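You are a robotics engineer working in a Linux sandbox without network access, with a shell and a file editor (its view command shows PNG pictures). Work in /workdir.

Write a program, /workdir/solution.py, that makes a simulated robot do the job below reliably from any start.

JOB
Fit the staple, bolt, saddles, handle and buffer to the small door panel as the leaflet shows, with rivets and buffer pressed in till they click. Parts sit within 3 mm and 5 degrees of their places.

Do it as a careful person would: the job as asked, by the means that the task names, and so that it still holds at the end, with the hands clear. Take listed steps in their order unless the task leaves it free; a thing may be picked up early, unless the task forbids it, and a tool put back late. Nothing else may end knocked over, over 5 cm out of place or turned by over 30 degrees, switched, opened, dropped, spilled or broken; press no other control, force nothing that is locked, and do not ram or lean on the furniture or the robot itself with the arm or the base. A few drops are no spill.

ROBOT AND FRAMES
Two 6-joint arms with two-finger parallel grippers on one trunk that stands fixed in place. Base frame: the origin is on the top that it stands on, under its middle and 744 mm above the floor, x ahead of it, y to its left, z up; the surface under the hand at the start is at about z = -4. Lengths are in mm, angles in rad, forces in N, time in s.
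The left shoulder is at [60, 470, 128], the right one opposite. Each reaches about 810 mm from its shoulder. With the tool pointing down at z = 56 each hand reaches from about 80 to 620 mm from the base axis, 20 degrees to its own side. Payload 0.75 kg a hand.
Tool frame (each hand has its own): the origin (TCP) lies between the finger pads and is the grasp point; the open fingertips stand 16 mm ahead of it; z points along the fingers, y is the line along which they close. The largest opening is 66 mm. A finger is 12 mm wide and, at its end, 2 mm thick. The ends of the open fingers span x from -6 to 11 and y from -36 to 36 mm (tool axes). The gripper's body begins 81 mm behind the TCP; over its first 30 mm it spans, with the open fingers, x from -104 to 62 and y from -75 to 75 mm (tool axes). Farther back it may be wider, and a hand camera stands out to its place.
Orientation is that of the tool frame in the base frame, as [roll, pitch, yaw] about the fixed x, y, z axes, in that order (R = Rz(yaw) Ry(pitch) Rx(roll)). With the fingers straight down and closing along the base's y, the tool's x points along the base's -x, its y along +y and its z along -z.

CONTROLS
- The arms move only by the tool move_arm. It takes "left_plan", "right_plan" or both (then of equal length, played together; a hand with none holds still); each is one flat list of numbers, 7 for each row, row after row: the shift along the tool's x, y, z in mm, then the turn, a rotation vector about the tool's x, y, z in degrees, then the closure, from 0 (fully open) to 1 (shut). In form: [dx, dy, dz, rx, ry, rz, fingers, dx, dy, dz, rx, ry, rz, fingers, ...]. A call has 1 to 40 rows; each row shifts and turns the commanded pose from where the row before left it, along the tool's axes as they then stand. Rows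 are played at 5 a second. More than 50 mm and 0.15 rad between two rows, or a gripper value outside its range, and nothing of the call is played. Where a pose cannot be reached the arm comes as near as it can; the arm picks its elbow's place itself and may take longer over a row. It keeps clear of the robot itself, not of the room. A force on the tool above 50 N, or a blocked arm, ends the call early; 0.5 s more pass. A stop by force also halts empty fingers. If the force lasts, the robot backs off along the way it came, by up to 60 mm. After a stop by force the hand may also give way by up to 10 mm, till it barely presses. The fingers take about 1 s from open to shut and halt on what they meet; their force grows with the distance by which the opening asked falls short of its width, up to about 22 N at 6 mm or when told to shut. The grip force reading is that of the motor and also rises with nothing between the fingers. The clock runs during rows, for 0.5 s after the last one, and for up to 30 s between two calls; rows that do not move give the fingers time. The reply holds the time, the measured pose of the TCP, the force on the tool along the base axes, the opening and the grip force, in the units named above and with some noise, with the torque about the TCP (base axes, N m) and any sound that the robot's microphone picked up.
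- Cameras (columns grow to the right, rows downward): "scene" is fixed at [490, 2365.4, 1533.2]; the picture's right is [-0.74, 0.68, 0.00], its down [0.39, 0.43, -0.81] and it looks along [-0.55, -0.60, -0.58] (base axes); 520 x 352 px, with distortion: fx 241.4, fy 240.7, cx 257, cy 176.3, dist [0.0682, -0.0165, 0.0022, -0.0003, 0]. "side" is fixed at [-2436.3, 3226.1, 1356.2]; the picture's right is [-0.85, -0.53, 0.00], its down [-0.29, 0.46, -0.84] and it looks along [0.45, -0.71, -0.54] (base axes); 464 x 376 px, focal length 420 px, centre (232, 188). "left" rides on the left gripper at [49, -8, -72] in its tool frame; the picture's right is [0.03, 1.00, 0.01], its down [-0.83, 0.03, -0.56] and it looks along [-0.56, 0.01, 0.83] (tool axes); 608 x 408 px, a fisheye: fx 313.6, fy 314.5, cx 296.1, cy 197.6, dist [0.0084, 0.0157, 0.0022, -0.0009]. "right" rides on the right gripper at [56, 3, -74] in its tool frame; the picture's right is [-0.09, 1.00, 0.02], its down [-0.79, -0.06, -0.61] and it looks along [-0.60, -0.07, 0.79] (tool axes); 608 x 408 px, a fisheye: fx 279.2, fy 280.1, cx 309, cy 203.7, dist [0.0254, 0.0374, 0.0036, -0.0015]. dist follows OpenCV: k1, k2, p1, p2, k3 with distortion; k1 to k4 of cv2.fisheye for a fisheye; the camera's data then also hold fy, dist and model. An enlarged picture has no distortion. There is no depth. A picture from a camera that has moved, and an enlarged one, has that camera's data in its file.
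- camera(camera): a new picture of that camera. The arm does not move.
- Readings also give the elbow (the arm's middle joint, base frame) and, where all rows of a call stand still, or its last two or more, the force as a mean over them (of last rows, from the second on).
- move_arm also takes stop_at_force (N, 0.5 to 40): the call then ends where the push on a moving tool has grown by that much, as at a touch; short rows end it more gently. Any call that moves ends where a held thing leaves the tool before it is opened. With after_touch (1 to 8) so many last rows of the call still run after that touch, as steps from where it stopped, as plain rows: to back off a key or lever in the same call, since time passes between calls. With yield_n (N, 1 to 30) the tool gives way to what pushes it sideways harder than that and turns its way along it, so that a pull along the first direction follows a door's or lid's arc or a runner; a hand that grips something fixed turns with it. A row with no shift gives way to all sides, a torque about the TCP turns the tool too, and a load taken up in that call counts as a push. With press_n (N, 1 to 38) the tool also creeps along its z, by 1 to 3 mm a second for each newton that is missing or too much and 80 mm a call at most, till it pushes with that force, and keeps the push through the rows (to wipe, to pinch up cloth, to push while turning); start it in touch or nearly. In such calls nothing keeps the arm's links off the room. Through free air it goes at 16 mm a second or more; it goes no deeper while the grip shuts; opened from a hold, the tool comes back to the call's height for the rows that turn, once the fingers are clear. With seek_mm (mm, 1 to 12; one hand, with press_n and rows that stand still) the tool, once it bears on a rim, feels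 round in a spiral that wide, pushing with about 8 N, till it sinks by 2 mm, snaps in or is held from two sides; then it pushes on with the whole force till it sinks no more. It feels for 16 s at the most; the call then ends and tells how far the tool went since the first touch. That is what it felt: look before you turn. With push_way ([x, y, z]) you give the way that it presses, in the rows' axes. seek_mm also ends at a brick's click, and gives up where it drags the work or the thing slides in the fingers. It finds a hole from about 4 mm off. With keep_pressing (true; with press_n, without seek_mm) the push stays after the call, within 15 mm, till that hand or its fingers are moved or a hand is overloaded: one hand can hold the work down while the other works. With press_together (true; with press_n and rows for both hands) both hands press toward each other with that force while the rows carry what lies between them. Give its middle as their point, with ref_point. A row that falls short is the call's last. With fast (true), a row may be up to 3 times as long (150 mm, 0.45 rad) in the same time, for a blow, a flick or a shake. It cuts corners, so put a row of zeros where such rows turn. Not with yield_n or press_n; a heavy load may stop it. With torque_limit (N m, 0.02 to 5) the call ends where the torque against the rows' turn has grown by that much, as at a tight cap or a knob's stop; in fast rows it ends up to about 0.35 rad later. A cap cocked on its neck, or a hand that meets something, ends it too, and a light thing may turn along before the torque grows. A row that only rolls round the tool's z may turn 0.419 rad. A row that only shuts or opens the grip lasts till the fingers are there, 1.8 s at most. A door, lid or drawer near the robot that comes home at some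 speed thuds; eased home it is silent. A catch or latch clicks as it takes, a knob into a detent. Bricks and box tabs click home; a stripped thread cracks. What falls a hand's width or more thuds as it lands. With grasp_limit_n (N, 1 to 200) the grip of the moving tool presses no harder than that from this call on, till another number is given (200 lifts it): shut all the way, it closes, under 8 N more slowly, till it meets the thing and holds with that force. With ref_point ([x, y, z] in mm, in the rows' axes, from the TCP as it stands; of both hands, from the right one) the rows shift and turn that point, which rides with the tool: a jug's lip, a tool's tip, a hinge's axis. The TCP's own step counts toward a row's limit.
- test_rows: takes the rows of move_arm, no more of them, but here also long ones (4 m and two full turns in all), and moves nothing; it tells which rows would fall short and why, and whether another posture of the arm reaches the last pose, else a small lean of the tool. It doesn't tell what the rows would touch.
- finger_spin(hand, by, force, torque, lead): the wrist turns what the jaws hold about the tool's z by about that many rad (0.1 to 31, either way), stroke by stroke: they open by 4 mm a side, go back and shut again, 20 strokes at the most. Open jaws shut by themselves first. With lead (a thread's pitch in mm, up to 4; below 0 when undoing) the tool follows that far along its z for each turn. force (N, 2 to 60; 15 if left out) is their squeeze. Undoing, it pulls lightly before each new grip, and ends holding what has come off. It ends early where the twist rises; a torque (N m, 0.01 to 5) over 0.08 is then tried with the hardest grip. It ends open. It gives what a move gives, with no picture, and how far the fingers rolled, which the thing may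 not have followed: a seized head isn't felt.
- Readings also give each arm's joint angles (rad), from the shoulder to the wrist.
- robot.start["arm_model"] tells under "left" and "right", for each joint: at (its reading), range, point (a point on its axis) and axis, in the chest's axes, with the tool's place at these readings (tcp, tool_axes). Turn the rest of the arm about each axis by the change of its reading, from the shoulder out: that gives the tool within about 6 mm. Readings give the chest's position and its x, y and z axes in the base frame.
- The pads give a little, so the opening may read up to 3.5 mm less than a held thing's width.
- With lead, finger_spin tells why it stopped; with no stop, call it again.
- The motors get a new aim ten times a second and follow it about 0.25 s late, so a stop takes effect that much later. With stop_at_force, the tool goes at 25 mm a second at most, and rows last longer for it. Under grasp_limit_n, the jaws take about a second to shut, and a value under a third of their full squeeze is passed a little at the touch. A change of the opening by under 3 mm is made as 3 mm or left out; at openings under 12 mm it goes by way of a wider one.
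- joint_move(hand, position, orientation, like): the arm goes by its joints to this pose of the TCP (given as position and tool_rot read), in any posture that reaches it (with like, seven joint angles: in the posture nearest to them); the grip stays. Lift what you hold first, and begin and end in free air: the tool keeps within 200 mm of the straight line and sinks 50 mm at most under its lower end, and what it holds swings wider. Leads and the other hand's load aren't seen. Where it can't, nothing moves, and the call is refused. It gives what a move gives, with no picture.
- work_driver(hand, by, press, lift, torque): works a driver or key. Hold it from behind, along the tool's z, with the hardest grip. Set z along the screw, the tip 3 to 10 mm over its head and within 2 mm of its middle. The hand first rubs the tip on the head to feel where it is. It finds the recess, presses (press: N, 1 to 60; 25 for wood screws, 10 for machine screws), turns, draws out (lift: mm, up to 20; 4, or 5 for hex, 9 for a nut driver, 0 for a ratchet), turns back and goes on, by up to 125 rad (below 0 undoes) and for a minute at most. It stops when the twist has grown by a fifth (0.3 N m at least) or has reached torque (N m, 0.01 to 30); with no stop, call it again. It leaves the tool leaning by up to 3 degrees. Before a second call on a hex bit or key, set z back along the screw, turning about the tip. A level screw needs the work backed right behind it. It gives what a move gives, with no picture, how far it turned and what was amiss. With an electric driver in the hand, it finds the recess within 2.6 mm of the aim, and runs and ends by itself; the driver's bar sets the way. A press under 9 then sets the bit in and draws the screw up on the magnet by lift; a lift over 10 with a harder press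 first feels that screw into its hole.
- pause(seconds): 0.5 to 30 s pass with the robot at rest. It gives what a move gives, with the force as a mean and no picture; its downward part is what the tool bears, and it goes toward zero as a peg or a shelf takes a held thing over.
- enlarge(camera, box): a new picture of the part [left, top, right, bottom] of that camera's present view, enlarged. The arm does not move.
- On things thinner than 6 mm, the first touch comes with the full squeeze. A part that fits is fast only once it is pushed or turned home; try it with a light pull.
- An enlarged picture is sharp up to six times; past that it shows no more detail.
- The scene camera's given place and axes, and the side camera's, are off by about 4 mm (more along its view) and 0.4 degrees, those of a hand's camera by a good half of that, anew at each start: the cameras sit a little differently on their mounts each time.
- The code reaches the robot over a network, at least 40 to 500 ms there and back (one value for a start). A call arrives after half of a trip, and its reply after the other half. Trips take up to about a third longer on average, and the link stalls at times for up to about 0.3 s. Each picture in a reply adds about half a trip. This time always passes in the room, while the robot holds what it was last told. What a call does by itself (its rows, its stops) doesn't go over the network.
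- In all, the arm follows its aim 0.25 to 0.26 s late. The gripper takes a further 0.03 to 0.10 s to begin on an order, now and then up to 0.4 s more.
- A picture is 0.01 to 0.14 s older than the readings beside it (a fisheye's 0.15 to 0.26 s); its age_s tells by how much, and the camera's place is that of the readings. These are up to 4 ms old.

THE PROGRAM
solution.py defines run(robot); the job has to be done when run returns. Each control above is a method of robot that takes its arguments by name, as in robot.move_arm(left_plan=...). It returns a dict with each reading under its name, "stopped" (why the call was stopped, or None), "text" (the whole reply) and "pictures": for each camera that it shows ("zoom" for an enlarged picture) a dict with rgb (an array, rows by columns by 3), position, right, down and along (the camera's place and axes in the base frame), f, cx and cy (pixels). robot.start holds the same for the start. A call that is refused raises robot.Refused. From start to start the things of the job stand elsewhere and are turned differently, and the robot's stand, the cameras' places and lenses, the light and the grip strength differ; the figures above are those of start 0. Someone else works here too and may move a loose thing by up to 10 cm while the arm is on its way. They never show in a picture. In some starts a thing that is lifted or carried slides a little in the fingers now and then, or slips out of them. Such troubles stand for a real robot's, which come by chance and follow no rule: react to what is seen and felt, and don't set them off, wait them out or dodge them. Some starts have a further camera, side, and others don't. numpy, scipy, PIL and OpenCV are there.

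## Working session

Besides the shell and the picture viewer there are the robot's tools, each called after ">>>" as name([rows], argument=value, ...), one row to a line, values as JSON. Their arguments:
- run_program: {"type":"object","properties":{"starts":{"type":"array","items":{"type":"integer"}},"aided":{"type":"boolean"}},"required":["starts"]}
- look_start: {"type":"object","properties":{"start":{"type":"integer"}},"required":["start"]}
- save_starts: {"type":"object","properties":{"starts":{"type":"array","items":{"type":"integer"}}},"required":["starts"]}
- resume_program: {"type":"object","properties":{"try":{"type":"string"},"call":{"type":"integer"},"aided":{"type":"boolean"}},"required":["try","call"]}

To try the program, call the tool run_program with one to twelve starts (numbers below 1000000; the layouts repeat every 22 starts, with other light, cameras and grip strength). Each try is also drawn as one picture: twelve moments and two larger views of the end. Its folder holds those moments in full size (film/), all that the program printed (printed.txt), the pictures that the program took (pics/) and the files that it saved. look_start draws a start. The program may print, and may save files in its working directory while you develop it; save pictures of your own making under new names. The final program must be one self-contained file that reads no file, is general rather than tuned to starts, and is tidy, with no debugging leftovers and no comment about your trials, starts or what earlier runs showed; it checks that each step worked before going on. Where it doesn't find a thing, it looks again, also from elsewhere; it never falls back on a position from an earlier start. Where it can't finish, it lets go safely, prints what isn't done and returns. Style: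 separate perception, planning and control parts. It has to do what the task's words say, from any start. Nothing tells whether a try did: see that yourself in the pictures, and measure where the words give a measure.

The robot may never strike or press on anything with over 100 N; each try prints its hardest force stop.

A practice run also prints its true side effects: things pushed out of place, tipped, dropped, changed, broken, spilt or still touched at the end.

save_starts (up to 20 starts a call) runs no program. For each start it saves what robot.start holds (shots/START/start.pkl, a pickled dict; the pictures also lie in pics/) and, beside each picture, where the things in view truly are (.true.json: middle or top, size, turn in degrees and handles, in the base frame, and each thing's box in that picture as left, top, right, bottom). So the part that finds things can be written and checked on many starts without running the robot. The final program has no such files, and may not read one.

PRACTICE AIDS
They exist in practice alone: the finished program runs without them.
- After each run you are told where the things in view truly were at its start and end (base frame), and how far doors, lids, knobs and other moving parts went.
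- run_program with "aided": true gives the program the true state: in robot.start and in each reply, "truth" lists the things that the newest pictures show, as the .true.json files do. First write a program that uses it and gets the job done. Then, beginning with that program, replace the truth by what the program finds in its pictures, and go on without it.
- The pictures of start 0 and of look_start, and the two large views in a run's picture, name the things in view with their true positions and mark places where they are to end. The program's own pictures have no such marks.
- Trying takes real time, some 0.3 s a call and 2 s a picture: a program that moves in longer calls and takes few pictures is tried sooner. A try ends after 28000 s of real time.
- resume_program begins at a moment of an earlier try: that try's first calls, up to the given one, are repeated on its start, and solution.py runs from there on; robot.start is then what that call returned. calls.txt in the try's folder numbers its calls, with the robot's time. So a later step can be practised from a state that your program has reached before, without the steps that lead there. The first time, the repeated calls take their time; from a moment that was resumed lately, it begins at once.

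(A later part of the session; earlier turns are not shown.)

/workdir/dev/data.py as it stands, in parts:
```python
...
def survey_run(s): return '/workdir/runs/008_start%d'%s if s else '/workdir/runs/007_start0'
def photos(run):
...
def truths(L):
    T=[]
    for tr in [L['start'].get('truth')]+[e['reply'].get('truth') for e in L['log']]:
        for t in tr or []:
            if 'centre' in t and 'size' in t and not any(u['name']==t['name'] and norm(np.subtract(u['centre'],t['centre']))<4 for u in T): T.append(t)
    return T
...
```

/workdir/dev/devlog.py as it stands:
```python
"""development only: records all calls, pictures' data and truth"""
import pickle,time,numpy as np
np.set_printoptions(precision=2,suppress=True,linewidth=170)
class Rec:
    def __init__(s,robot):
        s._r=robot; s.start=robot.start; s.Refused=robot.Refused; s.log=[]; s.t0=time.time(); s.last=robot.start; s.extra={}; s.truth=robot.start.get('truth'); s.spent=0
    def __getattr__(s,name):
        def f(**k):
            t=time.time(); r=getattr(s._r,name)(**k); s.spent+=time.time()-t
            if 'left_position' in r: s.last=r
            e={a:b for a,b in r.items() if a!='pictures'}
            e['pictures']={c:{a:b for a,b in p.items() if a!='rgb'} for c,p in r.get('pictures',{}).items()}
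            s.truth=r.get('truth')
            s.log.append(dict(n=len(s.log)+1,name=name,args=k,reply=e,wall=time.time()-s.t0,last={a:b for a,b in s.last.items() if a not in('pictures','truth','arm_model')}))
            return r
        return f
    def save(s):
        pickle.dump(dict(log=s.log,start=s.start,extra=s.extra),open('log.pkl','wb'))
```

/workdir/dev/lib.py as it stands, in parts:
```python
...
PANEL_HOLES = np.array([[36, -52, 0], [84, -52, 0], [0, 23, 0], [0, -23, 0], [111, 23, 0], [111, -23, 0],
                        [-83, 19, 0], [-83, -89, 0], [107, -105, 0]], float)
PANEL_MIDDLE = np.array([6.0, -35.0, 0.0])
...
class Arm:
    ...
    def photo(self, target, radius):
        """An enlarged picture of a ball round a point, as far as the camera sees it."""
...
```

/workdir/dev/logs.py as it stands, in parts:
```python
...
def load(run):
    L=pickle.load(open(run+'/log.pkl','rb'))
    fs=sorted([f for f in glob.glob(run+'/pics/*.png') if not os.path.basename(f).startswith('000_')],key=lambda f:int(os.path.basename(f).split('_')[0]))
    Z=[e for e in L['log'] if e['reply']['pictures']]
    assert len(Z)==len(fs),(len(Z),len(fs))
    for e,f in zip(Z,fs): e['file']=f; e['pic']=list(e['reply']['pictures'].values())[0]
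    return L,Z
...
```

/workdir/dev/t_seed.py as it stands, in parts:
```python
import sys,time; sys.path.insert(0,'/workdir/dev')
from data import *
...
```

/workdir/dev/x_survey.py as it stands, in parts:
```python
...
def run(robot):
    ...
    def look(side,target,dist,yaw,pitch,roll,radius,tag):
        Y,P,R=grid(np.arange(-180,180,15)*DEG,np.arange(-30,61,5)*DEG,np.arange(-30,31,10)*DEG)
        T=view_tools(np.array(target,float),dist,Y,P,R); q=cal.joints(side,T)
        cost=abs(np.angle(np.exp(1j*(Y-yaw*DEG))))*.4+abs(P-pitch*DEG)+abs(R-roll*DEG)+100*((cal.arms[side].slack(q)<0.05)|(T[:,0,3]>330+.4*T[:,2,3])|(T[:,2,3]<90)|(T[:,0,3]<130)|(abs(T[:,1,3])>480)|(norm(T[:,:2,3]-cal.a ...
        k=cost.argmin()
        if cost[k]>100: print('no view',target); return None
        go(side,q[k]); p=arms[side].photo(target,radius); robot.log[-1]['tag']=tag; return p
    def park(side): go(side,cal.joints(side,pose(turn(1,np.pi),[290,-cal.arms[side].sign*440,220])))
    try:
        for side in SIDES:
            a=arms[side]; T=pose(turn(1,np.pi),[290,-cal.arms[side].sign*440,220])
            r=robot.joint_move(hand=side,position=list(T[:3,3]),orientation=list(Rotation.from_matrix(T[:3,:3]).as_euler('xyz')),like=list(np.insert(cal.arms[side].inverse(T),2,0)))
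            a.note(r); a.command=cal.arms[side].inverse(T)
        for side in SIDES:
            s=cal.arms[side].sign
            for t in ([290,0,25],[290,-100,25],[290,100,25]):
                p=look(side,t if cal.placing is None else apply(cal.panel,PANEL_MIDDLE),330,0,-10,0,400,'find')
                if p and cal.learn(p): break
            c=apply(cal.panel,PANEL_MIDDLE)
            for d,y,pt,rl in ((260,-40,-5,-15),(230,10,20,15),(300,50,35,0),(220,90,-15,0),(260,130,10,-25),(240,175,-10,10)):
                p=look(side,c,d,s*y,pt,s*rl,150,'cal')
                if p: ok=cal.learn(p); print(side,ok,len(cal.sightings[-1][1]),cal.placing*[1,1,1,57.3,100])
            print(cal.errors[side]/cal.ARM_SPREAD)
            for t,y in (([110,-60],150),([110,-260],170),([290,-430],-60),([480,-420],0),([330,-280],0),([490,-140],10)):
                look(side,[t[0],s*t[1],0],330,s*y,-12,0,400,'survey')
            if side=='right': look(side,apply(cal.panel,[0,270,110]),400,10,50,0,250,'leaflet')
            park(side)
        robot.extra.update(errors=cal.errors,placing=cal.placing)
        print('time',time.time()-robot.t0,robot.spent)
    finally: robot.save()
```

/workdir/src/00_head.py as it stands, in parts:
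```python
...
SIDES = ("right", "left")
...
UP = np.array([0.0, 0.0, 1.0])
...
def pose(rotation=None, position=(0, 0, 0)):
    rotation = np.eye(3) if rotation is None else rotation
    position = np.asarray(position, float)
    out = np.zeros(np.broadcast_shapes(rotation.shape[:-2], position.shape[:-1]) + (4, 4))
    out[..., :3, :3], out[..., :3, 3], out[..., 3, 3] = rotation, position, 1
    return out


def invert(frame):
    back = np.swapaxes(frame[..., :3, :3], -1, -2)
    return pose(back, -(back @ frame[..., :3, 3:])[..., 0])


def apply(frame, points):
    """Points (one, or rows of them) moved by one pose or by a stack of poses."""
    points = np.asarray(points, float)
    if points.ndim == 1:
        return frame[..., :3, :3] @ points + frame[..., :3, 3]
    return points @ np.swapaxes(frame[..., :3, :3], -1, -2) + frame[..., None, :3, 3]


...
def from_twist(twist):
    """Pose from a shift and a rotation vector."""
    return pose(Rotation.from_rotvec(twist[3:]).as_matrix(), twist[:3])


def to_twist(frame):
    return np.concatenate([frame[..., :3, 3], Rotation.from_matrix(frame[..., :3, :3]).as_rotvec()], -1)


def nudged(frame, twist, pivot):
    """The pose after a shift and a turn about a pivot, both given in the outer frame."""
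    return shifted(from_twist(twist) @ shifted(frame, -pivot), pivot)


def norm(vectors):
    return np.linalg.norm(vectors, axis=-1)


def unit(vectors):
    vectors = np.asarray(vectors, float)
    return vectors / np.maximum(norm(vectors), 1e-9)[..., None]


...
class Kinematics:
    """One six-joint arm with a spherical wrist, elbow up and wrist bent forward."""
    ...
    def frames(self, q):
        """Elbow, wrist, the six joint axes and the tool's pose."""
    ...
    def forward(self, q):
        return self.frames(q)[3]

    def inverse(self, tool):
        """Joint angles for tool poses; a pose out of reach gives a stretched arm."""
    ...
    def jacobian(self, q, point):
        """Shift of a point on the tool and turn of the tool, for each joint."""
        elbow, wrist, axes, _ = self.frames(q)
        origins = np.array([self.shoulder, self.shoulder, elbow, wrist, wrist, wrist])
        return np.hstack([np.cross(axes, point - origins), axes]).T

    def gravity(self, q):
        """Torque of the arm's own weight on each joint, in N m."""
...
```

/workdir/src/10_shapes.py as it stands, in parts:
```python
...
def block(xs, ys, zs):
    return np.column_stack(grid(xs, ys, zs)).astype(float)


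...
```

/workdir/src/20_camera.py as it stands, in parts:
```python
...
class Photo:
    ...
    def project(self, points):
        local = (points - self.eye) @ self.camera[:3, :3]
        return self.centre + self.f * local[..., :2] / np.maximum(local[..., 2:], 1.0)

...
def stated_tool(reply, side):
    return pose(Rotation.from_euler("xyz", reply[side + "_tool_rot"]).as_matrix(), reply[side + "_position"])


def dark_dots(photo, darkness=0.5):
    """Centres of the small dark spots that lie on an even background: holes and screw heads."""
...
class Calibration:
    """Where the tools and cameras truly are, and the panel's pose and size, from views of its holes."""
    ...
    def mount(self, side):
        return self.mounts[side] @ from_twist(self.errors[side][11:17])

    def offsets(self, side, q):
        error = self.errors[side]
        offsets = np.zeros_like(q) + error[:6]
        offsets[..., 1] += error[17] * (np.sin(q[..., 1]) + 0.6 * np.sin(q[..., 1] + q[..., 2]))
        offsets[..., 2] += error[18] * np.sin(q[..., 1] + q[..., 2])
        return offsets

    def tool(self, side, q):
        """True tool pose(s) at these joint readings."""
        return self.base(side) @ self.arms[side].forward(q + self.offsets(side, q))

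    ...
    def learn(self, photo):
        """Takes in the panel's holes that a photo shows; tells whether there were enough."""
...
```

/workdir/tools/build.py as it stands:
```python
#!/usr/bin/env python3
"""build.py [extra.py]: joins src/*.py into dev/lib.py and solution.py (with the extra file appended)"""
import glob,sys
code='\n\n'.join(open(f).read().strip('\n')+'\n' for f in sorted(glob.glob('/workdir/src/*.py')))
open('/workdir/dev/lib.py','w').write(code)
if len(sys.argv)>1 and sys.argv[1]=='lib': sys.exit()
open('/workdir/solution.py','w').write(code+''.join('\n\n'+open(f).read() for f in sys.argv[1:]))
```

```bash
cd /workdir && cat > dev/t_cal2.py <<'E'
import sys; sys.path.insert(0,'/workdir/dev')
from t_seed import *
RACK=np.vstack([block((-60,-30,0,30),(-16,16),0),[62,0,0]])+[303.4,-77.2,-14]
STAND=block((-60,60),(-49,49),0)+[-318.3,59.5,-23.5]
D=[]
for k in range(12):
    L,cal,P=photos(survey_run(k)); V=[]
    pts=np.vstack([PANEL_HOLES,RACK,STAND]); W=apply(cal.panel,pts*cal.scale)
    for p in P:
        if p.tag=='leaflet': continue
        d=dark_dots(p)
        if not len(d): continue
        g=norm(p.project(W)[:,None]-d); h=np.nonzero(g.min(1)<7)[0]
        if len(h)<2: continue
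        r=d[g.argmin(1)[h]]-p.project(W[h]); h=h[norm(r-np.median(r,0))<2]
        ctl=[e['ctl'] for e in L['log'][:p.e['n']] if 'ctl' in e][-1]
        if len(h)>1: V.append(dict(side=p.side,q=p.q,f=p.f,c=p.centre,h=h,u=d[g.argmin(1)[h]],tag=p.tag,dq=ctl[2]-ctl[1],lag=ctl[3]-ctl[2]))
    D.append(dict(cal=cal,V=V,pts=pts,T=truths(L)))
    print(k,len(V),[ (v['side'][0],np.round((v['u']-[p for p in P if p.q is v['q']][0].project(W[v['h']])).mean(0),1).tolist()) for v in V if v['tag']=='survey'])
pickle.dump(D,open('/tmp/cal.pkl','wb'))
E
python3 dev/t_cal2.py
cat > dev/t_cal3.py <<'E'
import sys; sys.path.insert(0,'/workdir/dev')
from t_seed import *
D=pickle.load(open('/tmp/cal.pkl','rb'))
def feats(cal,v):
    K=cal.arms[v['side']]; q=v['q']; qt=q+cal.offsets(v['side'],q); g=K.gravity(qt); J=K.jacobian(qt,np.zeros(3)); el,wr,ax,tool=K.frames(qt); F={}
    for j in range(6):
        F['gain%d'%j]=[J[:,j]*q[j]*.01]; F['sin%d'%j]=[J[:,j]*np.sin(q[j])*.01,J[:,j]*np.cos(q[j])*.01]; F['sin2_%d'%j]=[J[:,j]*np.sin(2*q[j])*.005,J[:,j]*np.cos(2*q[j])*.005]
        F['grav%d'%j]=[J[:,j]*g[j]*.005]; F['sg%d'%j]=[J[:,j]*np.tanh(g[j]/.1)*.003]; F['dir%d'%j]=[J[:,j]*np.sign(v['dq'][j])*.002]
    rot=lambda a,p:np.r_[np.cross(p,a),a]; sh=lambda a:np.r_[a,0,0,0]
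    F['upper']=[sh(unit(el-K.shoulder))*2]; F['fore']=[sh(unit(wr-el))*2]; F['side']=[sh(ax[1])*2]; F['ahead']=[sh(np.cross(ax[1],UP))*2]
    F['w4']=[sh(ax[4])*2]; F['w34']=[sh(np.cross(ax[3],ax[4]))*2]; F['w45']=[sh(np.cross(ax[5],ax[4]))*2]; F['e23']=[sh(np.cross(ax[2],ax[3]))*2]
    for j,p in zip(range(5),(K.shoulder,el,el,wr,wr)):
        F['twist%d'%j]=[rot(unit(np.cross(ax[j],ax[j+1])),p)*.01] if j!=1 else [rot(unit(el-K.shoulder),p)*.01,rot(np.cross(ax[1],unit(el-K.shoulder)),p)*.01]
    return F
def linear(d,spread):
    cal=d['cal']; V=d['V']; e0={s:cal.errors[s].copy() for s in SIDES}; p0=cal.placing.copy()
    def cam(v): return cal.tool(v['side'],v['q'])@cal.mount(v['side'])
    def proj(v,C,W): l=apply(invert(C),W[v['h']]); return (v['c']+v['f']*l[:,:2]/l[:,2:]-v['u']).ravel()
    W=apply(cal.panel,d['pts']*cal.scale); Wt=[];G=[]
    for v in V:
        C=cam(v); r=proj(v,C,W); N=np.array([proj(v,nudged(C,s,C[:3,3]),W)-r for s in np.diag([.1]*3+[3e-4]*3)])
        Wt.append(np.linalg.inv(np.linalg.cholesky(N.T@N+.12**2*np.eye(len(r))))); G.append(Wt[-1]@np.array([(proj(v,from_twist(s)@C,W)-r)/1e-5 for s in np.eye(6)*1e-5]).T)
    def res(x):
        cal.placing=p0+x[:5]*cal.PANEL_SPREAD; cal.errors=dict(zip(SIDES,x[13:].reshape(2,-1)*spread)); pts=d['pts'].copy()
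        for sl,y in ((np.s_[9:18],x[5:9]),(np.s_[18:],x[9:13])): pts[sl]=apply(nudged(pose(),np.r_[y[:3]*[3,3,1],0,0,y[3]*.01],pts[sl].mean(0)),pts[sl])
        W=apply(cal.panel,pts*cal.scale); return np.concatenate([w@proj(v,cam(v),W) for v,w in zip(V,Wt)])
    Fs=[feats(cal,v) for v in V]
    x=np.r_[np.zeros(13),e0['right']/spread,e0['left']/spread]; r=res(x); A=np.array([(res(x+s)-r)/1e-4 for s in np.eye(len(x))*1e-4]).T; res(x)
    B={n:np.hstack([np.vstack([g@np.array(f[n]).T*(v['side']==s) for g,f,v in zip(G,Fs,V)]) for s in SIDES]) for n in Fs[0]}
    return A,A@x-r,B
spread=np.array([.025,.01,.01,.05,.05,.05,3,3,3,.008,.008,2.5,2.5,4,.004,.004,.003,.002,.002])
S=[linear(d,spread) for d in D]
def ev(names,full=False):
    out=[];X=[]
    for A,b,B in S:
        M=np.hstack([A]+[B[n] for n in names]); w=np.ones(len(b))
        for _ in range(4):
            H=M.T@(M*w[:,None])+np.eye(M.shape[1]); x=np.linalg.solve(H,M.T@(w*b)); r=M@x-b; w=1/np.sqrt(1+r*r/9)
        out.append((18*(np.sqrt(1+r*r/9)-1)).sum()+x@x+np.linalg.slogdet(H)[1]); X.append((x,r.std()))
    return X if full else np.array(out)
if __name__=='__main__':
  names=[]; print(ev(names).astype(int),[len(s[1]) for s in S])
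  for it in range(9):
    base=ev(names).sum(); R=sorted((ev(names+[n]).sum()-base,n) for n in S[0][2] if n not in names); print([(n,int(v)) for v,n in R[:6]])
    if R[0][0]>-15: break
    names.append(R[0][1])
  print(ev(names).astype(int))
  for x,s in ev(names,True): print('%.2f'%s,(x[13:19]*spread[:6]*1e3).astype(int),(x[32:38]*spread[:6]*1e3).astype(int),x[51:])
E
python3 dev/t_cal3.py
```

```text
0 18 [('r', [0.7, -0.3]), ('r', [0.2, 0.6]), ('r', [0.1, 0.1]), ('l', [-0.5, -0.8])]
1 18 [('r', [-1.1, -0.1]), ('r', [-1.2, 0.0]), ('l', [0.5, -0.6]), ('l', [0.3, -0.9])]
2 15 [('r', [1.3, -1.2])]
3 19 [('r', [0.1, 0.9]), ('r', [-0.2, 0.5]), ('r', [-0.4, -0.1]), ('r', [-0.6, -0.1]), ('l', [-0.0, -0.1])]
4 17 [('r', [-4.7, 0.3]), ('l', [5.2, -0.7]), ('l', [0.6, -0.1])]
5 17 [('r', [0.8, -1.3]), ('r', [-0.4, -0.4]), ('l', [0.2, 1.2])]
6 17 [('r', [0.3, 0.8]), ('r', [-0.1, -0.9]), ('l', [-0.5, -0.2])]
7 16 [('r', [-0.7, 0.7]), ('l', [-0.5, 0.7])]
8 14 []
9 17 [('r', [-1.5, -0.3]), ('r', [0.6, -2.3]), ('l', [-0.0, 0.2])]
10 17 [('r', [-0.9, -0.9]), ('l', [0.1, 0.5]), ('l', [0.9, 0.2])]
11 21 [('r', [-2.4, -1.4]), ('r', [-0.1, 0.4]), ('r', [0.7, 0.6]), ('r', [-0.5, 0.2]), ('l', [-1.9, -1.4]), ('l', [-0.4, -1.0]), ('l', [-0.8, -0.5])]
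[447 385 328 377 428 531 368 378 414 374 510 620] [318, 256, 234, 284, 248, 232, 260, 238, 204, 226, 254, 314]
[('grav0', 0), ('grav5', 0), ('sg0', 0), ('sg5', 0), ('sg2', 1), ('sg1', 1)]
[447 385 328 377 428 531 368 378 414 374 510 620]
0.58 [  7   3  -5 -53  30  -1] [ 11  -1   1 -14 -22  54] []
0.61 [ 38  -7  -7 -81 -43 -48] [-22   0   0  32  24 -33] []
0.46 [  0  -4  -1  10 -10 -83] [-17  -5   5  46   2 -23] []
0.57 [ 17  -6   4 -36 -25  11] [  9   0   0 -52  16  13] []
0.70 [ -9 -10   3  11   2  59] [  0   3   7  12 -29  19] []
1.09 [-34   0   4 116 -26   2] [ -4   2  11   1 -27   1] []
0.56 [-22  -3  -2  79  24  44] [-12  -6   0  32  23  24] []
0.65 [-16  -1  -3  72 -11 -37] [-21  -4   5  45   6 -22] []
0.85 [-28 -11   0  16  91 -20] [ 33   0  -7 -19 -34  -9] []
0.65 [ -2  -1  -4  49 -43 -68] [-10   0  -1  -7  11  -1] []
1.02 [ -4 -14   1 -15  19  14] [  34    0   -9  -85  -14 -110] []
1.03 [-13   0   2  25  41 -33] [-17  -5  -9  71  30 -40] []
```

```bash
cd /workdir && cat > /tmp/v.py <<'E'
import sys; sys.path.insert(0,'/workdir/dev')
from t_seed import *
D=pickle.load(open('/tmp/cal.pkl','rb'))
for k in (5,8,10):
    d=D[k]; cal=d['cal']; W=apply(cal.panel,d['pts']*cal.scale); print(k)
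    for v in d['V']:
        if v['tag']=='survey': continue
        C=cal.tool(v['side'],v['q'])@cal.mount(v['side']); l=apply(invert(C),W[v['h']]); r=(v['c']+v['f']*l[:,:2]/l[:,2:]-v['u'])[v['h']<9]
        print(' ',v['side'][0],len(r),int(v['f']),np.median(r,0),'%.2f %.2f'%(np.median(norm(r-np.median(r,0))),norm(r-np.median(r,0)).max()),v['q'])
E
python3 /tmp/v.py
```

```text
5
  r 7 419 [-0.01  0.07] 0.05 0.10 [0.99 0.46 0.83 0.24 1.82 1.06]
  r 7 419 [0.1  0.07] 0.10 0.32 [ 1.09  0.39  1.24 -0.08  1.39  1.87]
  r 7 420 [-0.16 -0.61] 0.14 0.40 [ 1.34  0.51  1.2  -0.51  1.48  1.17]
  r 9 497 [-0.52  0.12] 0.18 0.59 [ 1.33 -0.19  2.14 -0.58  0.76  0.82]
  r 6 419 [1.13 0.31] 0.38 0.83 [ 1.08  0.72  0.78 -0.16  1.77 -0.49]
  r 8 423 [-0.42  0.23] 0.08 0.65 [ 0.77  0.72  0.77  0.24  1.83 -0.76]
  r 7 418 [ 0.26 -0.31] 0.08 0.34 [ 1.07  0.36  1.36 -0.19  1.25 -2.06]
  l 8 394 [ 0.05 -0.29] 0.07 0.21 [0.96 0.61 0.58 0.25 1.92 1.07]
  l 8 394 [-0.31  0.24] 0.11 0.21 [1.09 0.55 0.93 0.04 1.52 1.87]
  l 7 394 [-0.38 -0.07] 0.12 0.25 [ 1.33  0.67  0.85 -0.38  1.63  1.07]
  l 9 481 [-0.22 -0.04] 0.06 0.19 [ 1.32 -0.09  1.96 -0.41  0.8   0.75]
  l 9 393 [ 1.98 -0.09] 0.35 1.78 [ 1.04  0.63  0.86  0.05  1.6  -0.54]
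  l 9 414 [-0.47 -0.18] 0.12 0.18 [ 0.76  0.79  0.59  0.44  1.86 -0.76]
  l 7 391 [-0.05  0.85] 0.22 0.65 [ 1.09  0.49  1.09 -0.06  1.38 -2.07]
8
  r 8 422 [0.09 0.39] 0.06 0.13 [0.99 0.46 0.83 0.25 1.81 1.07]
  r 7 421 [ 0.32 -0.06] 0.10 0.30 [ 1.13  0.46  1.05 -0.01  1.4   1.9 ]
  r 6 422 [-0.34  0.58] 0.18 1.04 [ 1.37  0.6   0.97 -0.41  1.51  1.15]
  r 9 492 [ 0.13 -0.71] 0.14 0.35 [ 1.39 -0.13  2.01 -0.49  0.74  0.87]
  r 5 422 [-0.01  0.17] 0.06 0.16 [ 1.09  0.7   0.74 -0.03  1.64 -0.46]
  r 7 422 [ 0.56 -1.27] 0.33 0.66 [ 0.9   0.73  0.61  0.22  1.77 -0.86]
  r 7 422 [-0.99  0.5 ] 0.14 0.24 [ 1.13  0.43  1.19 -0.11  1.25 -1.99]
  l 9 410 [-0. -0.] 0.04 0.15 [0.95 0.48 0.77 0.25 1.86 1.04]
  l 8 409 [-0.28 -0.04] 0.09 0.31 [1.06 0.44 1.09 0.05 1.5  1.89]
  l 7 410 [ 0.05 -0.05] 0.14 0.37 [ 1.3   0.55  1.07 -0.36  1.57  1.13]
  l 7 496 [-0.04 -0.17] 0.07 0.25 [ 1.28 -0.17  2.05 -0.39  0.83  0.75]
  l 7 410 [-0.02  0.43] 0.05 0.14 [ 1.02  0.65  0.82  0.02  1.72 -0.52]
  l 8 423 [-0.14 -0.59] 0.10 0.35 [ 0.82  0.71  0.64  0.27  1.89 -0.92]
  l 7 410 [0.26 0.47] 0.09 0.16 [ 1.04  0.4   1.24 -0.05  1.35 -2.07]
10
  r 9 414 [0.28 0.46] 0.16 0.32 [0.99 0.47 0.82 0.24 1.82 1.06]
  r 7 413 [-0.04  0.1 ] 0.11 0.24 [1.23 0.42 1.17 0.01 1.38 2.02]
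  r 8 415 [0.03 0.05] 0.06 0.23 [ 1.47  0.62  0.99 -0.37  1.59  1.22]
  r 9 473 [-0.55 -0.5 ] 0.07 0.16 [ 1.55 -0.1   2.03 -0.54  0.85  1.05]
  r 6 415 [0.17 0.46] 0.11 0.26 [ 1.2   0.78  0.64 -0.03  1.8  -0.38]
  r 8 415 [ 0.1  -1.21] 0.56 1.00 [ 0.99  0.77  0.62  0.25  1.84 -1.07]
  r 8 414 [-0.16  0.11] 0.18 0.35 [ 1.23  0.39  1.29 -0.09  1.26 -1.91]
  l 9 384 [-0.21 -0.12] 0.09 0.18 [1.16 0.56 0.65 0.1  1.99 1.19]
  l 9 419 [-0.   -0.24] 0.06 0.11 [1.14 0.26 1.4  0.11 1.35 2.06]
  l 7 392 [ 0.35 -0.08] 0.09 0.24 [ 1.41  0.41  1.33 -0.29  1.48  1.37]
  l 9 517 [-0.17  0.19] 0.10 0.19 [ 1.46 -0.28  2.21 -0.43  0.85  1.1 ]
  l 9 386 [0.35 0.22] 0.06 0.19 [ 1.14  0.66  0.87  0.02  1.82 -0.3 ]
  l 9 435 [-0.03 -0.07] 0.10 0.15 [ 0.8   0.67  0.83  0.43  1.89 -0.84]
  l 7 392 [-0.33  0.14] 0.09 0.13 [ 1.13  0.23  1.52 -0.01  1.23 -1.86]
```

```bash
cd /workdir && cat > /tmp/v.py <<'E'
import sys; sys.path.insert(0,'/workdir/dev')
import t_cal3 as m
from t_cal3 import *
m.D=pickle.load(open('/tmp/cal.pkl','rb'))
for k in (0,4,5,8,10,11):
    d=m.D[k]; V=d['V']
    def feats(cal,v):
        K=cal.arms[v['side']]; qt=v['q']+cal.offsets(v['side'],v['q']); J=K.jacobian(qt,np.zeros(3))
        return {(i,j):[J[:,j]*.005*(u is v)] for i,u in enumerate(V) for j in range(6)}
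    m.feats=feats; m.S=[linear(d,spread)]; names=[]; gains=[]
    for it in range(5):
        base=ev(names).sum(); R=sorted((ev(names+[n]).sum()-base,n) for n in m.S[0][2] if n not in names)
        if R[0][0]>-12: break
        names.append(R[0][1]); gains.append(R[0][0])
    x,s=ev(names,True)[0]; print(k,'%.2f'%s)
    for (i,j),g,a in zip(names,gains,x[51:].reshape(-1,2).sum(1)):
        v=V[i]; T=d['cal'].tool(v['side'],v['q']); print('   ',v['side'][0],v['tag'],i,'joint',j,'gain',int(g),'%.1f mrad'%(a*5),'dq',v['dq'],'up in tool',T[2,:3],T[:3,3].astype(int))
E
python3 /tmp/v.py
```

```text
0 0.58
4 0.70
5 0.67
    l cal 13 joint 3 gain -48 -3.9 mrad dq [-0.28  0.72 -1.1   0.45  0.81 -1.28] up in tool [-0.07 -0.01 -1.  ] [324   6 153]
    l cal 13 joint 1 gain -22 -1.3 mrad dq [-0.28  0.72 -1.1   0.45  0.81 -1.28] up in tool [-0.07 -0.01 -1.  ] [324   6 153]
    r cal 3 joint 3 gain -20 -2.7 mrad dq [-0.01 -0.7   0.94 -0.08 -0.72 -0.35] up in tool [-0.56 -0.01 -0.83] [ 219 -129  158]
    r cal 4 joint 5 gain -14 2.3 mrad dq [-0.26  0.91 -1.36  0.42  1.01 -1.31] up in tool [ 0.1   0.01 -0.99] [330 -26 142]
8 0.66
    r cal 5 joint 4 gain -18 2.3 mrad dq [-0.19  0.03 -0.13  0.25  0.13 -0.4 ] up in tool [-0.16  0.18 -0.97] [364 -40 190]
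    r cal 2 joint 0 gain -14 -1.3 mrad dq [ 0.24  0.14 -0.08 -0.4   0.11 -0.75] up in tool [-0.32 -0.18 -0.93] [253  12 159]
10 0.56
    r cal 5 joint 1 gain -132 3.8 mrad dq [-0.22 -0.01 -0.02  0.27  0.04 -0.68] up in tool [-0.15  0.2  -0.97] [314  -6 164]
11 0.92
    l survey 18 joint 3 gain -22 -3.5 mrad dq [ 0.09  0.31 -0.27 -0.17 -0.19 -0.96] up in tool [-0.07  0.   -1.  ] [412 421 230]
    r cal 5 joint 1 gain -13 1.4 mrad dq [-0.25 -0.03  0.01  0.31  0.   -0.71] up in tool [-0.15  0.21 -0.97] [386 -78 162]
```

```bash
cd /workdir && python3 - <<'E'
s=open('dev/x_survey.py').read()
a=s.index("        for side in SIDES:\n            s=cal"); b=s.index("        robot.extra.update")
s=s[:a]+'''        side='right'; s=1
        for t in ([290,0,25],[290,-100,25],[290,100,25]):
            p=look(side,t,330,0,-10,0,400,'find')
            if p and cal.learn(p): break
        c=apply(cal.panel,PANEL_MIDDLE)
        for d,y,pt,rl in ((260,-40,-5,-15),(230,10,20,15),(300,50,35,0),(220,90,-15,0),(260,130,10,-25),(240,175,-10,10)):
            p=look(side,c,d,s*y,pt,s*rl,150,'cal')
            if p: cal.learn(p); arms[side].photo(c,150); robot.log[-1]['tag']='again'
        for k in range(56):
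            if k%2==0: v=np.array([rng.uniform(220,290),rng.uniform(-70,180),rng.uniform(-25,35),rng.uniform(-25,25)])
            else: v=v+rng.normal(size=4)*[10,15,8,8]
            if look(side,c,*v,150,'cal') and k<20:
                time.sleep(1); arms[side].photo(c,150); robot.log[-1]['tag']='again'
'''+s[b:]
s=s.replace("import sys;","import sys,time;")
open('dev/x_cal.py','w').write(s)
E
python3 tools/build.py dev/x_cal.py
```

```text
(no output)
```

>>> run_program(starts=[5,10,11], aided=true)

```text
start 5: the program ran to its end; ended at 193 s after 154 calls; force stops 0; side effects: none; picture: runs/012_start5/film.png
truly, at the start (base frame, mm): wide-footed staple middle [366.0, -347.0, 10.0], turned -113.0 degrees; heavy hasp bolt middle [427.0, 297.0, 10.0], turned -167.0 degrees; bolt saddle middle [80.0, -108.0, 4.0], turned 12.0 degrees; bolt saddle middle [515.0, -228.0, 4.0], turned -169.0 degrees; pull handle middle [112.0, 145.0, 15.0], turned -151.0 degrees; brass rivet middle [173.0, -101.0, 2.0], turned 79.0 degrees; brass rivet middle [459.0, -273.0, 2.0], turned 14.0 degrees; brass rivet middle [235.0, -278.0, 2.0], turned -32.0 degrees; brass rivet middle [481.0, -22.0, 2.0], turned 115.0 degrees; brass rivet middle [142.0, -257.0, 2.0], turned 27.0 degrees; brass rivet middle [522.0, -302.0, 2.0], turned -153.0 degrees; brass rivet middle [368.0, -227.0, 2.0], turned -62.0 degrees; brass rivet middle [422.0, -275.0, 2.0], turned -14.0 degrees; rubber buffer middle [404.0, -223.0, 6.0], turned -135.0 degrees; hinge carton middle [226.0, 730.0, 6.0], turned -8.0 degrees; small door panel middle [328.0, -23.0, 17.0], turned -88.0 degrees
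truly, at the end (base frame, mm): wide-footed staple middle [366.0, -347.0, 10.0], turned -113.0 degrees; heavy hasp bolt middle [427.0, 297.0, 10.0], turned -167.0 degrees; bolt saddle middle [515.0, -228.0, 4.0], turned -169.0 degrees; pull handle middle [112.0, 145.0, 15.0], turned -151.0 degrees; brass rivet middle [173.0, -101.0, 2.0], turned 79.0 degrees; brass rivet middle [459.0, -273.0, 2.0], turned 14.0 degrees; brass rivet middle [481.0, -22.0, 2.0], turned 115.0 degrees; brass rivet middle [522.0, -302.0, 2.0], turned -153.0 degrees; brass rivet middle [368.0, -227.0, 2.0], turned -62.0 degrees; brass rivet middle [422.0, -275.0, 2.0], turned -14.0 degrees; rubber buffer middle [404.0, -223.0, 6.0], turned -135.0 degrees; small door panel middle [328.0, -23.0, 17.0], turned -88.0 degrees; hinge carton middle [226.0, 730.0, 6.0], turned -8.0 degrees; door leaflet middle [640.0, -9.0, 135.0], turned -88.0 degrees
time 173.3169343471527 151.77136945724487

start 10: the program ran to its end; ended at 192 s after 154 calls; force stops 0; side effects: none; picture: runs/012_start10/film.png
truly, at the start (base frame, mm): wide-footed staple middle [97.0, -205.0, 3.0], turned 46.0 degrees; heavy hasp bolt middle [367.0, 419.0, -2.0], turned -125.0 degrees; bolt saddle middle [341.0, -416.0, -3.0], turned -13.0 degrees; bolt saddle middle [457.0, -242.0, -3.0], turned -172.0 degrees; pull handle middle [190.0, 397.0, 9.0], turned -17.0 degrees; brass rivet middle [382.0, -201.0, -5.0], turned -119.0 degrees; brass rivet middle [337.0, -227.0, -5.0], turned -169.0 degrees; brass rivet middle [187.0, -213.0, -6.0], turned -44.0 degrees; brass rivet middle [332.0, -173.0, -5.0], turned -89.0 degrees; brass rivet middle [321.0, -334.0, -5.0], turned 90.0 degrees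; brass rivet middle [231.0, -153.0, -5.0], turned -97.0 degrees; brass rivet middle [267.0, -159.0, -6.0], turned -126.0 degrees; brass rivet middle [179.0, -337.0, -5.0], turned 66.0 degrees; rubber buffer middle [513.0, -310.0, -1.0], turned 5.0 degrees; door leaflet middle [549.0, 103.0, 118.0], turned -89.0 degrees
truly, at the end (base frame, mm): wide-footed staple middle [97.0, -205.0, 3.0], turned 46.0 degrees; heavy hasp bolt middle [367.0, 419.0, -2.0], turned -125.0 degrees; bolt saddle middle [341.0, -416.0, -3.0], turned -13.0 degrees; bolt saddle middle [457.0, -242.0, -3.0], turned -172.0 degrees; pull handle middle [190.0, 397.0, 9.0], turned -17.0 degrees; brass rivet middle [382.0, -201.0, -5.0], turned -119.0 degrees; brass rivet middle [337.0, -227.0, -5.0], turned -169.0 degrees; brass rivet middle [187.0, -213.0, -6.0], turned -44.0 degrees; brass rivet middle [332.0, -173.0, -5.0], turned -89.0 degrees; brass rivet middle [321.0, -334.0, -5.0], turned 90.0 degrees; brass rivet middle [231.0, -153.0, -5.0], turned -97.0 degrees; brass rivet middle [267.0, -159.0, -6.0], turned -126.0 degrees; rubber buffer middle [513.0, -310.0, -1.0], turned 5.0 degrees; small door panel middle [262.0, 30.0, 10.0], turned -84.0 degrees; door leaflet middle [549.0, 103.0, 118.0], turned -89.0 degrees; hinge carton middle [107.0, 774.0, -1.0], turned -4.0 degrees
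time 176.1169490814209 154.57550716400146

start 11: the program ran to its end; ended at 217 s after 154 calls; force stops 0; side effects: none; picture: runs/012_start11/film.png
truly, at the start (base frame, mm): wide-footed staple middle [90.0, -279.0, 7.0], turned -26.0 degrees; heavy hasp bolt middle [490.0, 271.0, 3.0], turned 81.0 degrees; bolt saddle middle [438.0, -288.0, 1.0], turned -133.0 degrees; bolt saddle middle [354.0, -426.0, 1.0], turned -98.0 degrees; pull handle middle [236.0, 328.0, 12.0], turned -112.0 degrees; brass rivet middle [351.0, -364.0, -2.0], turned -134.0 degrees; brass rivet middle [483.0, -177.0, -2.0], turned -77.0 degrees; brass rivet middle [497.0, -118.0, -2.0], turned 153.0 degrees; brass rivet middle [353.0, -226.0, -2.0], turned -27.0 degrees; brass rivet middle [189.0, 37.0, -2.0], turned 133.0 degrees; brass rivet middle [135.0, -11.0, -2.0], turned -29.0 degrees; brass rivet middle [549.0, -312.0, -2.0], turned -29.0 degrees; brass rivet middle [383.0, -321.0, -2.0], turned -86.0 degrees; rubber buffer middle [159.0, -126.0, 3.0], turned -54.0 degrees; hinge carton middle [344.0, 723.0, 2.0], turned 164.0 degrees; brown mailer right inner wall middle [311.0, 854.0, -4.0], turned to 0.0 degrees (shut 90.0, open 0.0)
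truly, at the end (base frame, mm): heavy hasp bolt middle [490.0, 271.0, 3.0], turned 81.0 degrees; bolt saddle middle [438.0, -288.0, 1.0], turned -133.0 degrees; pull handle middle [236.0, 328.0, 12.0], turned -112.0 degrees; brass rivet middle [351.0, -364.0, -2.0], turned -134.0 degrees; brass rivet middle [483.0, -177.0, -2.0], turned -77.0 degrees; brass rivet middle [497.0, -118.0, -2.0], turned 153.0 degrees; brass rivet middle [353.0, -226.0, -2.0], turned -27.0 degrees; brass rivet middle [189.0, 37.0, -2.0], turned 133.0 degrees; brass rivet middle [135.0, -11.0, -2.0], turned -29.0 degrees; brass rivet middle [549.0, -312.0, -2.0], turned -29.0 degrees; brass rivet middle [383.0, -321.0, -2.0], turned -86.0 degrees; rubber buffer middle [159.0, -126.0, 3.0], turned -54.0 degrees; small door panel middle [336.0, -37.0, 13.0], turned -96.0 degrees; hinge carton middle [344.0, 723.0, 2.0], turned 164.0 degrees; door leaflet middle [650.0, -46.0, 134.0], turned -96.0 degrees
truly, parts that move: brown mailer right inner wall turns from 90 (shut) to 0 (open) degrees: 0 at the start, 0 to 0 on the way, 0 at the end
time 183.09465670585632 161.6091663837433
```

```bash
cd /workdir && cat > /tmp/v.py <<'E'
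import sys; sys.path.insert(0,'/workdir/dev')
from t_seed import *
D=[]
for k in (5,10,11):
    L,cal,P=photos('/workdir/runs/012_start%d'%k); V=[]; W=cal.holes; diffs=[]
    for p in P:
        d=dark_dots(p); g=norm(p.project(W)[:,None]-d); h=np.nonzero(g.min(1)<9)[0]
        r=d[g.argmin(1)[h]]-p.project(W[h]); h=h[norm(r-np.median(r,0))<3]
        ctl=[e['ctl'] for e in L['log'][:p.e['n']] if 'ctl' in e][-1]
        v=dict(side=p.side,q=p.q,f=p.f,c=p.centre,h=h,u=d[g.argmin(1)[h]],tag=p.tag,dq=ctl[2]-ctl[1],lag=ctl[3]-ctl[2],r=np.median(r,0))
        if p.tag=='again': diffs.append(np.r_[v['r']-V[-1]['r'],(v['q']-V[-1]['q'])*1e3])
        elif len(h)>2: V.append(v)
    print(k,len(V),np.std(diffs,0),abs(np.array(diffs)).max(0),'pred',np.std([v['r'] for v in V],0))
    D.append(dict(cal=cal,V=V,pts=np.vstack([PANEL_HOLES]*3),T=truths(L)))
pickle.dump(D,open('/tmp/cal.pkl','wb'))
E
cp /tmp/cal.pkl /tmp/cal12.pkl; python3 /tmp/v.py; python3 - <<'E'
s=open('/workdir/dev/t_cal3.py').read()
s=s.replace("    rot=lambda","""    for j in (3,4,5):
        for cx in (-30,-10,10):
            t=np.cross(tool[:3,:3]@[cx,0,120],-UP)@ax[j]/100
            for w in (.02,.3): F['sg%d_%d_%g'%(j,cx,w)]=[J[:,j]*np.tanh(t/w)*.003]
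    rot=lambda""")
open('/workdir/dev/t_cal3.py','w').write(s)
E
python3 dev/t_cal3.py
```

```text
5 63 [0.19 0.37 0.09 0.23 0.48 0.16 0.24 0.17] [0.5  1.2  0.31 0.96 2.05 0.82 1.02 0.75] pred [1.05 1.18]
10 63 [0.25 0.48 0.05 0.18 0.34 0.08 0.18 0.06] [0.83 2.17 0.21 0.71 1.3  0.38 0.59 0.22] pred [0.45 0.48]
11 63 [0.22 0.14 0.05 0.18 0.11 0.18 0.15 0.44] [0.9  0.54 0.19 0.83 0.52 0.95 0.78 2.21] pred [0.41 0.51]
[2659  786  727] [936, 952, 1058]
[('side', -547), ('twist2', -527), ('twist4', -484), ('w4', -194), ('twist3', -162), ('sin2_5', -112)]
[('twist2', -408), ('twist4', -329), ('twist3', -232), ('sin2_3', -100), ('sin3', -98), ('sin2_5', -77)]
[('twist1', -426), ('twist4', -356), ('twist0', -319), ('w4', -173), ('twist3', -124), ('sin2_5', -60)]
[('twist3', -41), ('twist0', -40), ('dir1', -26), ('twist4', -16), ('dir2', -16), ('sin0', -13)]
[('twist0', -30), ('dir1', -25), ('dir2', -17), ('e23', -13), ('w34', -10), ('sin0', -10)]
[('dir1', -25), ('dir2', -17), ('e23', -7), ('w34', -6), ('grav0', 0), ('grav5', 0)]
[('w34', -6), ('e23', -5), ('sg3', -1), ('dir2', 0), ('grav0', 0), ('grav5', 0)]
[1204  817  671]
1.08 [  0  -4   3 111 -22   1] [0 0 0 0 0 0] [ 0.4   0.    0.89  0.   -0.04  0.27  0.    0.    0.35  0.   -0.27  0.    0.12  0.  ]
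0.83 [  0  -8  -1 -14  19  14] [0 0 0 0 0 0] [-0.03  0.    0.07  0.   -0.04  0.03  0.    0.    0.02  0.   -0.01  0.   -0.04  0.  ]
0.65 [  0   1   1  26  42 -31] [0 0 0 0 0 0] [-0.53  0.    0.09  0.   -0.05  0.13  0.    0.    0.14  0.    0.19  0.   -0.02  0.  ]
```

```bash
cd /workdir && cat > /tmp/v.py <<'E'
import sys; sys.path.insert(0,'/workdir/dev')
import t_cal3 as m
from t_cal3 import *
def tool(self,side,q):
    K=self.arms[side]; T=K.forward(q); d=self.offsets(side,q); qt=q+d
    for _ in range(5):
        X=K.forward(qt); tw=K.jacobian(qt,X[:3,3])@d; qt=K.inverse(nudged(T,tw,T[:3,3]))
    return self.base(side)@K.forward(qt)
Calibration.tool=tool
for f in ('/tmp/cal.pkl',):
    m.D=pickle.load(open(f,'rb')); m.S=[linear(d,spread) for d in m.D]
    names=[]; print(ev(names).astype(int))
    for it in range(5):
        base=ev(names).sum(); R=sorted((ev(names+[n]).sum()-base,n) for n in m.S[0][2] if n not in names); print([(n,int(v)) for v,n in R[:6]])
        if R[0][0]>-15: break
        names.append(R[0][1])
    for x,s in ev(names,True): print('%.2f'%s,(x[13:19]*spread[:6]*1e3).astype(int),x[19:32],x[51:])
E
python3 /tmp/v.py; python3 - <<'E'
import sys; sys.path.insert(0,'/workdir/dev')
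from t_seed import *
for k in (5,10,11):
    L,Z=load('/workdir/runs/012_start%d'%k); K=Kinematics(L['start'],'right'); R=[];Q=[]
    for e in L['log']:
        r=e['reply']
        if 'right_joint angles' in r: q=np.delete(r['right_joint angles'],2); R.append(np.r_[to_twist(invert(K.forward(q))@stated_tool(r,'right'))*[1,1,1,1e3,1e3,1e3],(K.inverse(stated_tool(r,'right'))-q)*1e3])
    print(k,np.mean(R,0),np.std(R,0),K.shoulder,K.upper,K.fore,K.hand,L['start']['chest position'])
E
```

```text
[2495  776  672]
[('grav1', -572), ('side', -561), ('twist4', -510), ('sin1', -491), ('sg1', -458), ('sg2', -450)]
[('twist4', -266), ('e23', -110), ('w4', -103), ('side', -97), ('w34', -84), ('sg1', -64)]
[('side', -133), ('sg1', -100), ('sg2', -94), ('twist1', -70), ('twist2', -47), ('twist0', -33)]
[('twist2', -110), ('twist1', -69), ('sin3', -49), ('sin2_3', -43), ('w34', -28), ('dir1', -28)]
[('twist3', -70), ('twist1', -51), ('dir1', -29), ('twist0', -18), ('dir2', -11), ('sin3', -10)]
1.15 [  2 -10   8 111 -22  -6] [ 0.01  0.   -0.01  0.83  0.45  1.44  0.56 -0.67 -0.44 -0.75  1.8   1.18 -1.15] [ 0.    0.   -0.36  0.    0.77  0.    0.5   0.    0.35  0.  ]
0.83 [-14  -7  -2 -14  19  15] [-0.01  0.01 -0.   -0.53  1.03  0.58  0.57  0.39  0.12  0.79  0.41  0.68  0.65] [-0.05  0.   -0.    0.   -0.03  0.    0.08  0.    0.07  0.  ]
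0.67 [-18   2   0  24  42 -30] [-0.    0.01 -0.    0.09 -0.43 -0.14 -0.28  0.38  0.97 -0.07 -0.13  0.09 -0.14] [-0.    0.    0.05  0.   -0.27  0.    0.06  0.    0.11  0.  ]
5 [-0.04  0.   -0.13  0.04 -0.81  0.63  0.16  0.03 -0.36 -0.12  0.14  0.76] [0.32 0.25 0.29 0.87 0.91 1.06 0.62 1.01 1.69 1.1  1.21 1.04] [  60. -470.  128.] 305.8844553095172 299.9553966842404 199.8156400285023 [-0.2, 0.1, 128.0]
10 [-0.1  -0.04  0.02 -0.03 -0.89  0.74  0.01 -0.4   0.74  0.08 -0.8   0.8 ] [0.3  0.27 0.34 1.11 0.9  1.07 0.69 1.14 1.84 1.06 1.34 1.13] [  60. -470.  128.] 305.90392282545184 299.9892498073889 199.71154197992664 [0.0, 0.0, 127.9]
11 [-0.15  0.03 -0.09 -0.02 -0.85  0.67  0.15 -0.15 -0.02 -0.14 -0.14  0.87] [0.27 0.27 0.33 1.12 0.84 1.12 0.64 0.94 1.54 1.08 1.38 1.07] [  60. -470.  128.] 305.8635970494037 299.9820827982898 199.8106103288812 [0.1, -0.3, 127.9]
```

```bash
cd /workdir && cat > /tmp/v.py <<'E'
import sys; sys.path.insert(0,'/workdir/dev')
import t_cal3 as m
from t_cal3 import *
old=m.feats
def feats(cal,v):
    F=old(cal,v); K=cal.arms[v['side']]; q=v['q']; d=cal.offsets(v['side'],q); qt=q+d; el,wr,ax,X=K.frames(qt); T=K.forward(q); p=X[:3,3]
    rot=lambda a,p:np.r_[np.cross(p,a),a]; sh=lambda a:np.r_[a,0,0,0]
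    J=K.jacobian(qt,p); tw=J@d; ex=np.r_[p-T[:3,3],Rotation.from_matrix(X[:3,:3]@T[:3,:3].T).as_rotvec()]
    F['linP']=[sh((tw-ex)[:3])]; F['linR']=[rot((tw-ex)[3:],p)]; F['scaleP']=[sh(ex[:3]*.1)]
    J0=K.jacobian(qt,np.zeros(3))
    for j in range(6):
        F['T%d'%j]=[sh(J[:3,j]*.01)]
        for i in range(6):
            if i!=j: F['c%d<-%d'%(j,i)]=[J0[:,j]*np.sin(q[i])*.01,J0[:,j]*np.cos(q[i])*.01]
    for j in range(3): F['Rw%d'%j]=[rot(np.eye(3)[j]*.01,p)]
    F['satP']=[sh(ex[:3]*norm(ex[:3])/200)]; F['satR']=[rot(ex[3:]*norm(ex[3:]),p)]
    return F
m.feats=feats
for f in ('/tmp/cal.pkl',):
    m.D=pickle.load(open(f,'rb')); SS=[linear(d,spread) for d in m.D]
    for s in SS:
      m.S=[s]; names=[]; print(ev(names).astype(int))
      for it in range(6):
        base=ev(names).sum(); R=sorted((ev(names+[n]).sum()-base,n) for n in m.S[0][2] if n not in names); print([(n,int(v)) for v,n in R[:6]])
        if R[0][0]>-15: break
        names.append(R[0][1])
      for x,s in ev(names,True): print('%.2f'%s,(x[13:19]*spread[:6]*1e3).astype(int),x[19:32],x[51:][x[51:]!=0])
E
python3 /tmp/v.py
```

```text
[2659]
[('Rw2', -907), ('T0', -907), ('c4<-0', -757), ('c4<-3', -742), ('c5<-2', -706), ('c2<-0', -659)]
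[('c5<-2', -442), ('c5<-1', -389), ('c5<-4', -377), ('twist4', -361), ('Rw1', -256), ('c2<-0', -203)]
[('c3<-2', -74), ('c3<-0', -49), ('c0<-2', -45), ('twist1', -45), ('c3<-1', -42), ('c2<-1', -40)]
[('c3<-1', -43), ('twist2', -41), ('twist1', -40), ('sin2_3', -34), ('sin3', -32), ('c3<-0', -32)]
[('dir1', -28), ('c4<-2', -24), ('c2<-1', -23), ('c5<-4', -22), ('gain4', -21), ('c4<-1', -20)]
[('c5<-4', -25), ('c4<-2', -25), ('gain4', -22), ('c4<-1', -22), ('c2<-1', -22), ('sin4', -21)]
1.03 [  0  -2   1 116 -22  -5] [ 0.01  0.   -0.01  0.74  0.47  1.35  0.61 -0.76 -0.53  0.27  0.06 -0.64 -0.57] [-1.04 -1.19  0.3  -0.79  0.03 -0.25  0.69  0.11  1.15  0.54]
[786]
[('linP', -6), ('satP', -4), ('satR', -1), ('scaleP', -1), ('dir2', 0), ('T0', 0)]
0.84 [  0  -7  -2 -13  19  15] [ 0.    0.01 -0.   -0.56  0.99  0.58  0.58  0.37  0.12  0.78  0.41 -0.21  0.59] []
[727]
[('twist3', -61), ('c3<-1', -46), ('twist2', -44), ('linP', -39), ('c3<-4', -36), ('T0', -33)]
[('sin0', -18), ('sin2_0', -17), ('c0<-3', -17), ('sin2_3', -6), ('sin3', -6), ('sg3', -6)]
[('side', -4), ('sg3', -3), ('c4<-0', -3), ('c4<-3', -2), ('sg3_10_0.02', -2), ('sg3_-10_0.3', 0)]
0.66 [ -1   2   1  24  42 -31] [ 0.01 -0.   -0.    0.11 -0.34 -0.13 -0.21  0.3   0.96 -0.09 -0.02 -0.02 -0.3 ] [0.13 0.41 0.26]
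```

```bash
cd /workdir && python3 - <<'E'
s=open('/tmp/v.py').read()
s=s.replace("    return F\n","""    F={k:f for k,f in F.items() if '<-' not in k}
    for i in (0,1,3,4,5):
        for j in range(i,6):
            F['H%d%d'%(i,j)]=[sh(np.cross(ax[i],J[:3,j])*.01)]
            F['G%d%d'%(i,j)]=[sh(np.cross(ax[j],J[:3,i])*.01)]
            if j>i: F['R%d%d'%(i,j)]=[rot(np.cross(ax[i],ax[j])*.01,p)]
    for j in range(3): F['Rww%d'%j]=[rot(np.eye(3)[j]*.01,wr)]
    return F
""")
open('/tmp/v.py','w').write(s)
E
python3 /tmp/v.py
```

```text
[2659]
[('G15', -966), ('G13', -922), ('Rww2', -921), ('Rw2', -907), ('T0', -907), ('R13', -697)]
[('R15', -392), ('twist4', -378), ('R04', -372), ('R01', -352), ('R02', -352), ('R45', -350)]
[('G03', -43), ('dir1', -41), ('R04', -40), ('sin2', -37), ('sin2_2', -35), ('dir2', -28)]
[('dir1', -39), ('R04', -33), ('e23', -21), ('sin2', -21), ('dir2', -20), ('sin2_2', -17)]
[('R04', -31), ('e23', -27), ('Rww0', -18), ('sin2', -15), ('T3', -15), ('G45', -14)]
[('T3', -29), ('e23', -28), ('Rww0', -24), ('G45', -23), ('w4', -23), ('scaleP', -22)]
1.06 [ -1  -5   6 109 -22  -1] [ 0.01 -0.   -0.01  0.73  0.38  1.3   0.69 -0.77 -0.48  0.19  0.02  0.2  -1.58] [-0.36 -0.19  0.18  0.12 -0.45  0.47]
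[786]
[('linP', -6), ('satP', -4), ('G35', -2), ('satR', -1), ('H14', -1), ('H01', -1)]
0.84 [  0  -7  -2 -13  19  15] [ 0.    0.01 -0.   -0.56  0.99  0.58  0.58  0.37  0.12  0.78  0.41 -0.21  0.59] []
[727]
[('twist3', -61), ('R34', -56), ('R13', -48), ('twist2', -44), ('linP', -39), ('H34', -37)]
[('sin0', -18), ('sin2_0', -17), ('H02', -8), ('sin2_3', -6), ('sin3', -6), ('sg3', -6)]
[('H13', -5), ('side', -4), ('H02', -3), ('sg3', -3), ('sg3_10_0.02', -2), ('G13', -1)]
0.66 [ -1   2   1  24  42 -31] [ 0.01 -0.   -0.    0.11 -0.34 -0.13 -0.21  0.3   0.96 -0.09 -0.02 -0.02 -0.3 ] [0.13 0.41 0.26]
```

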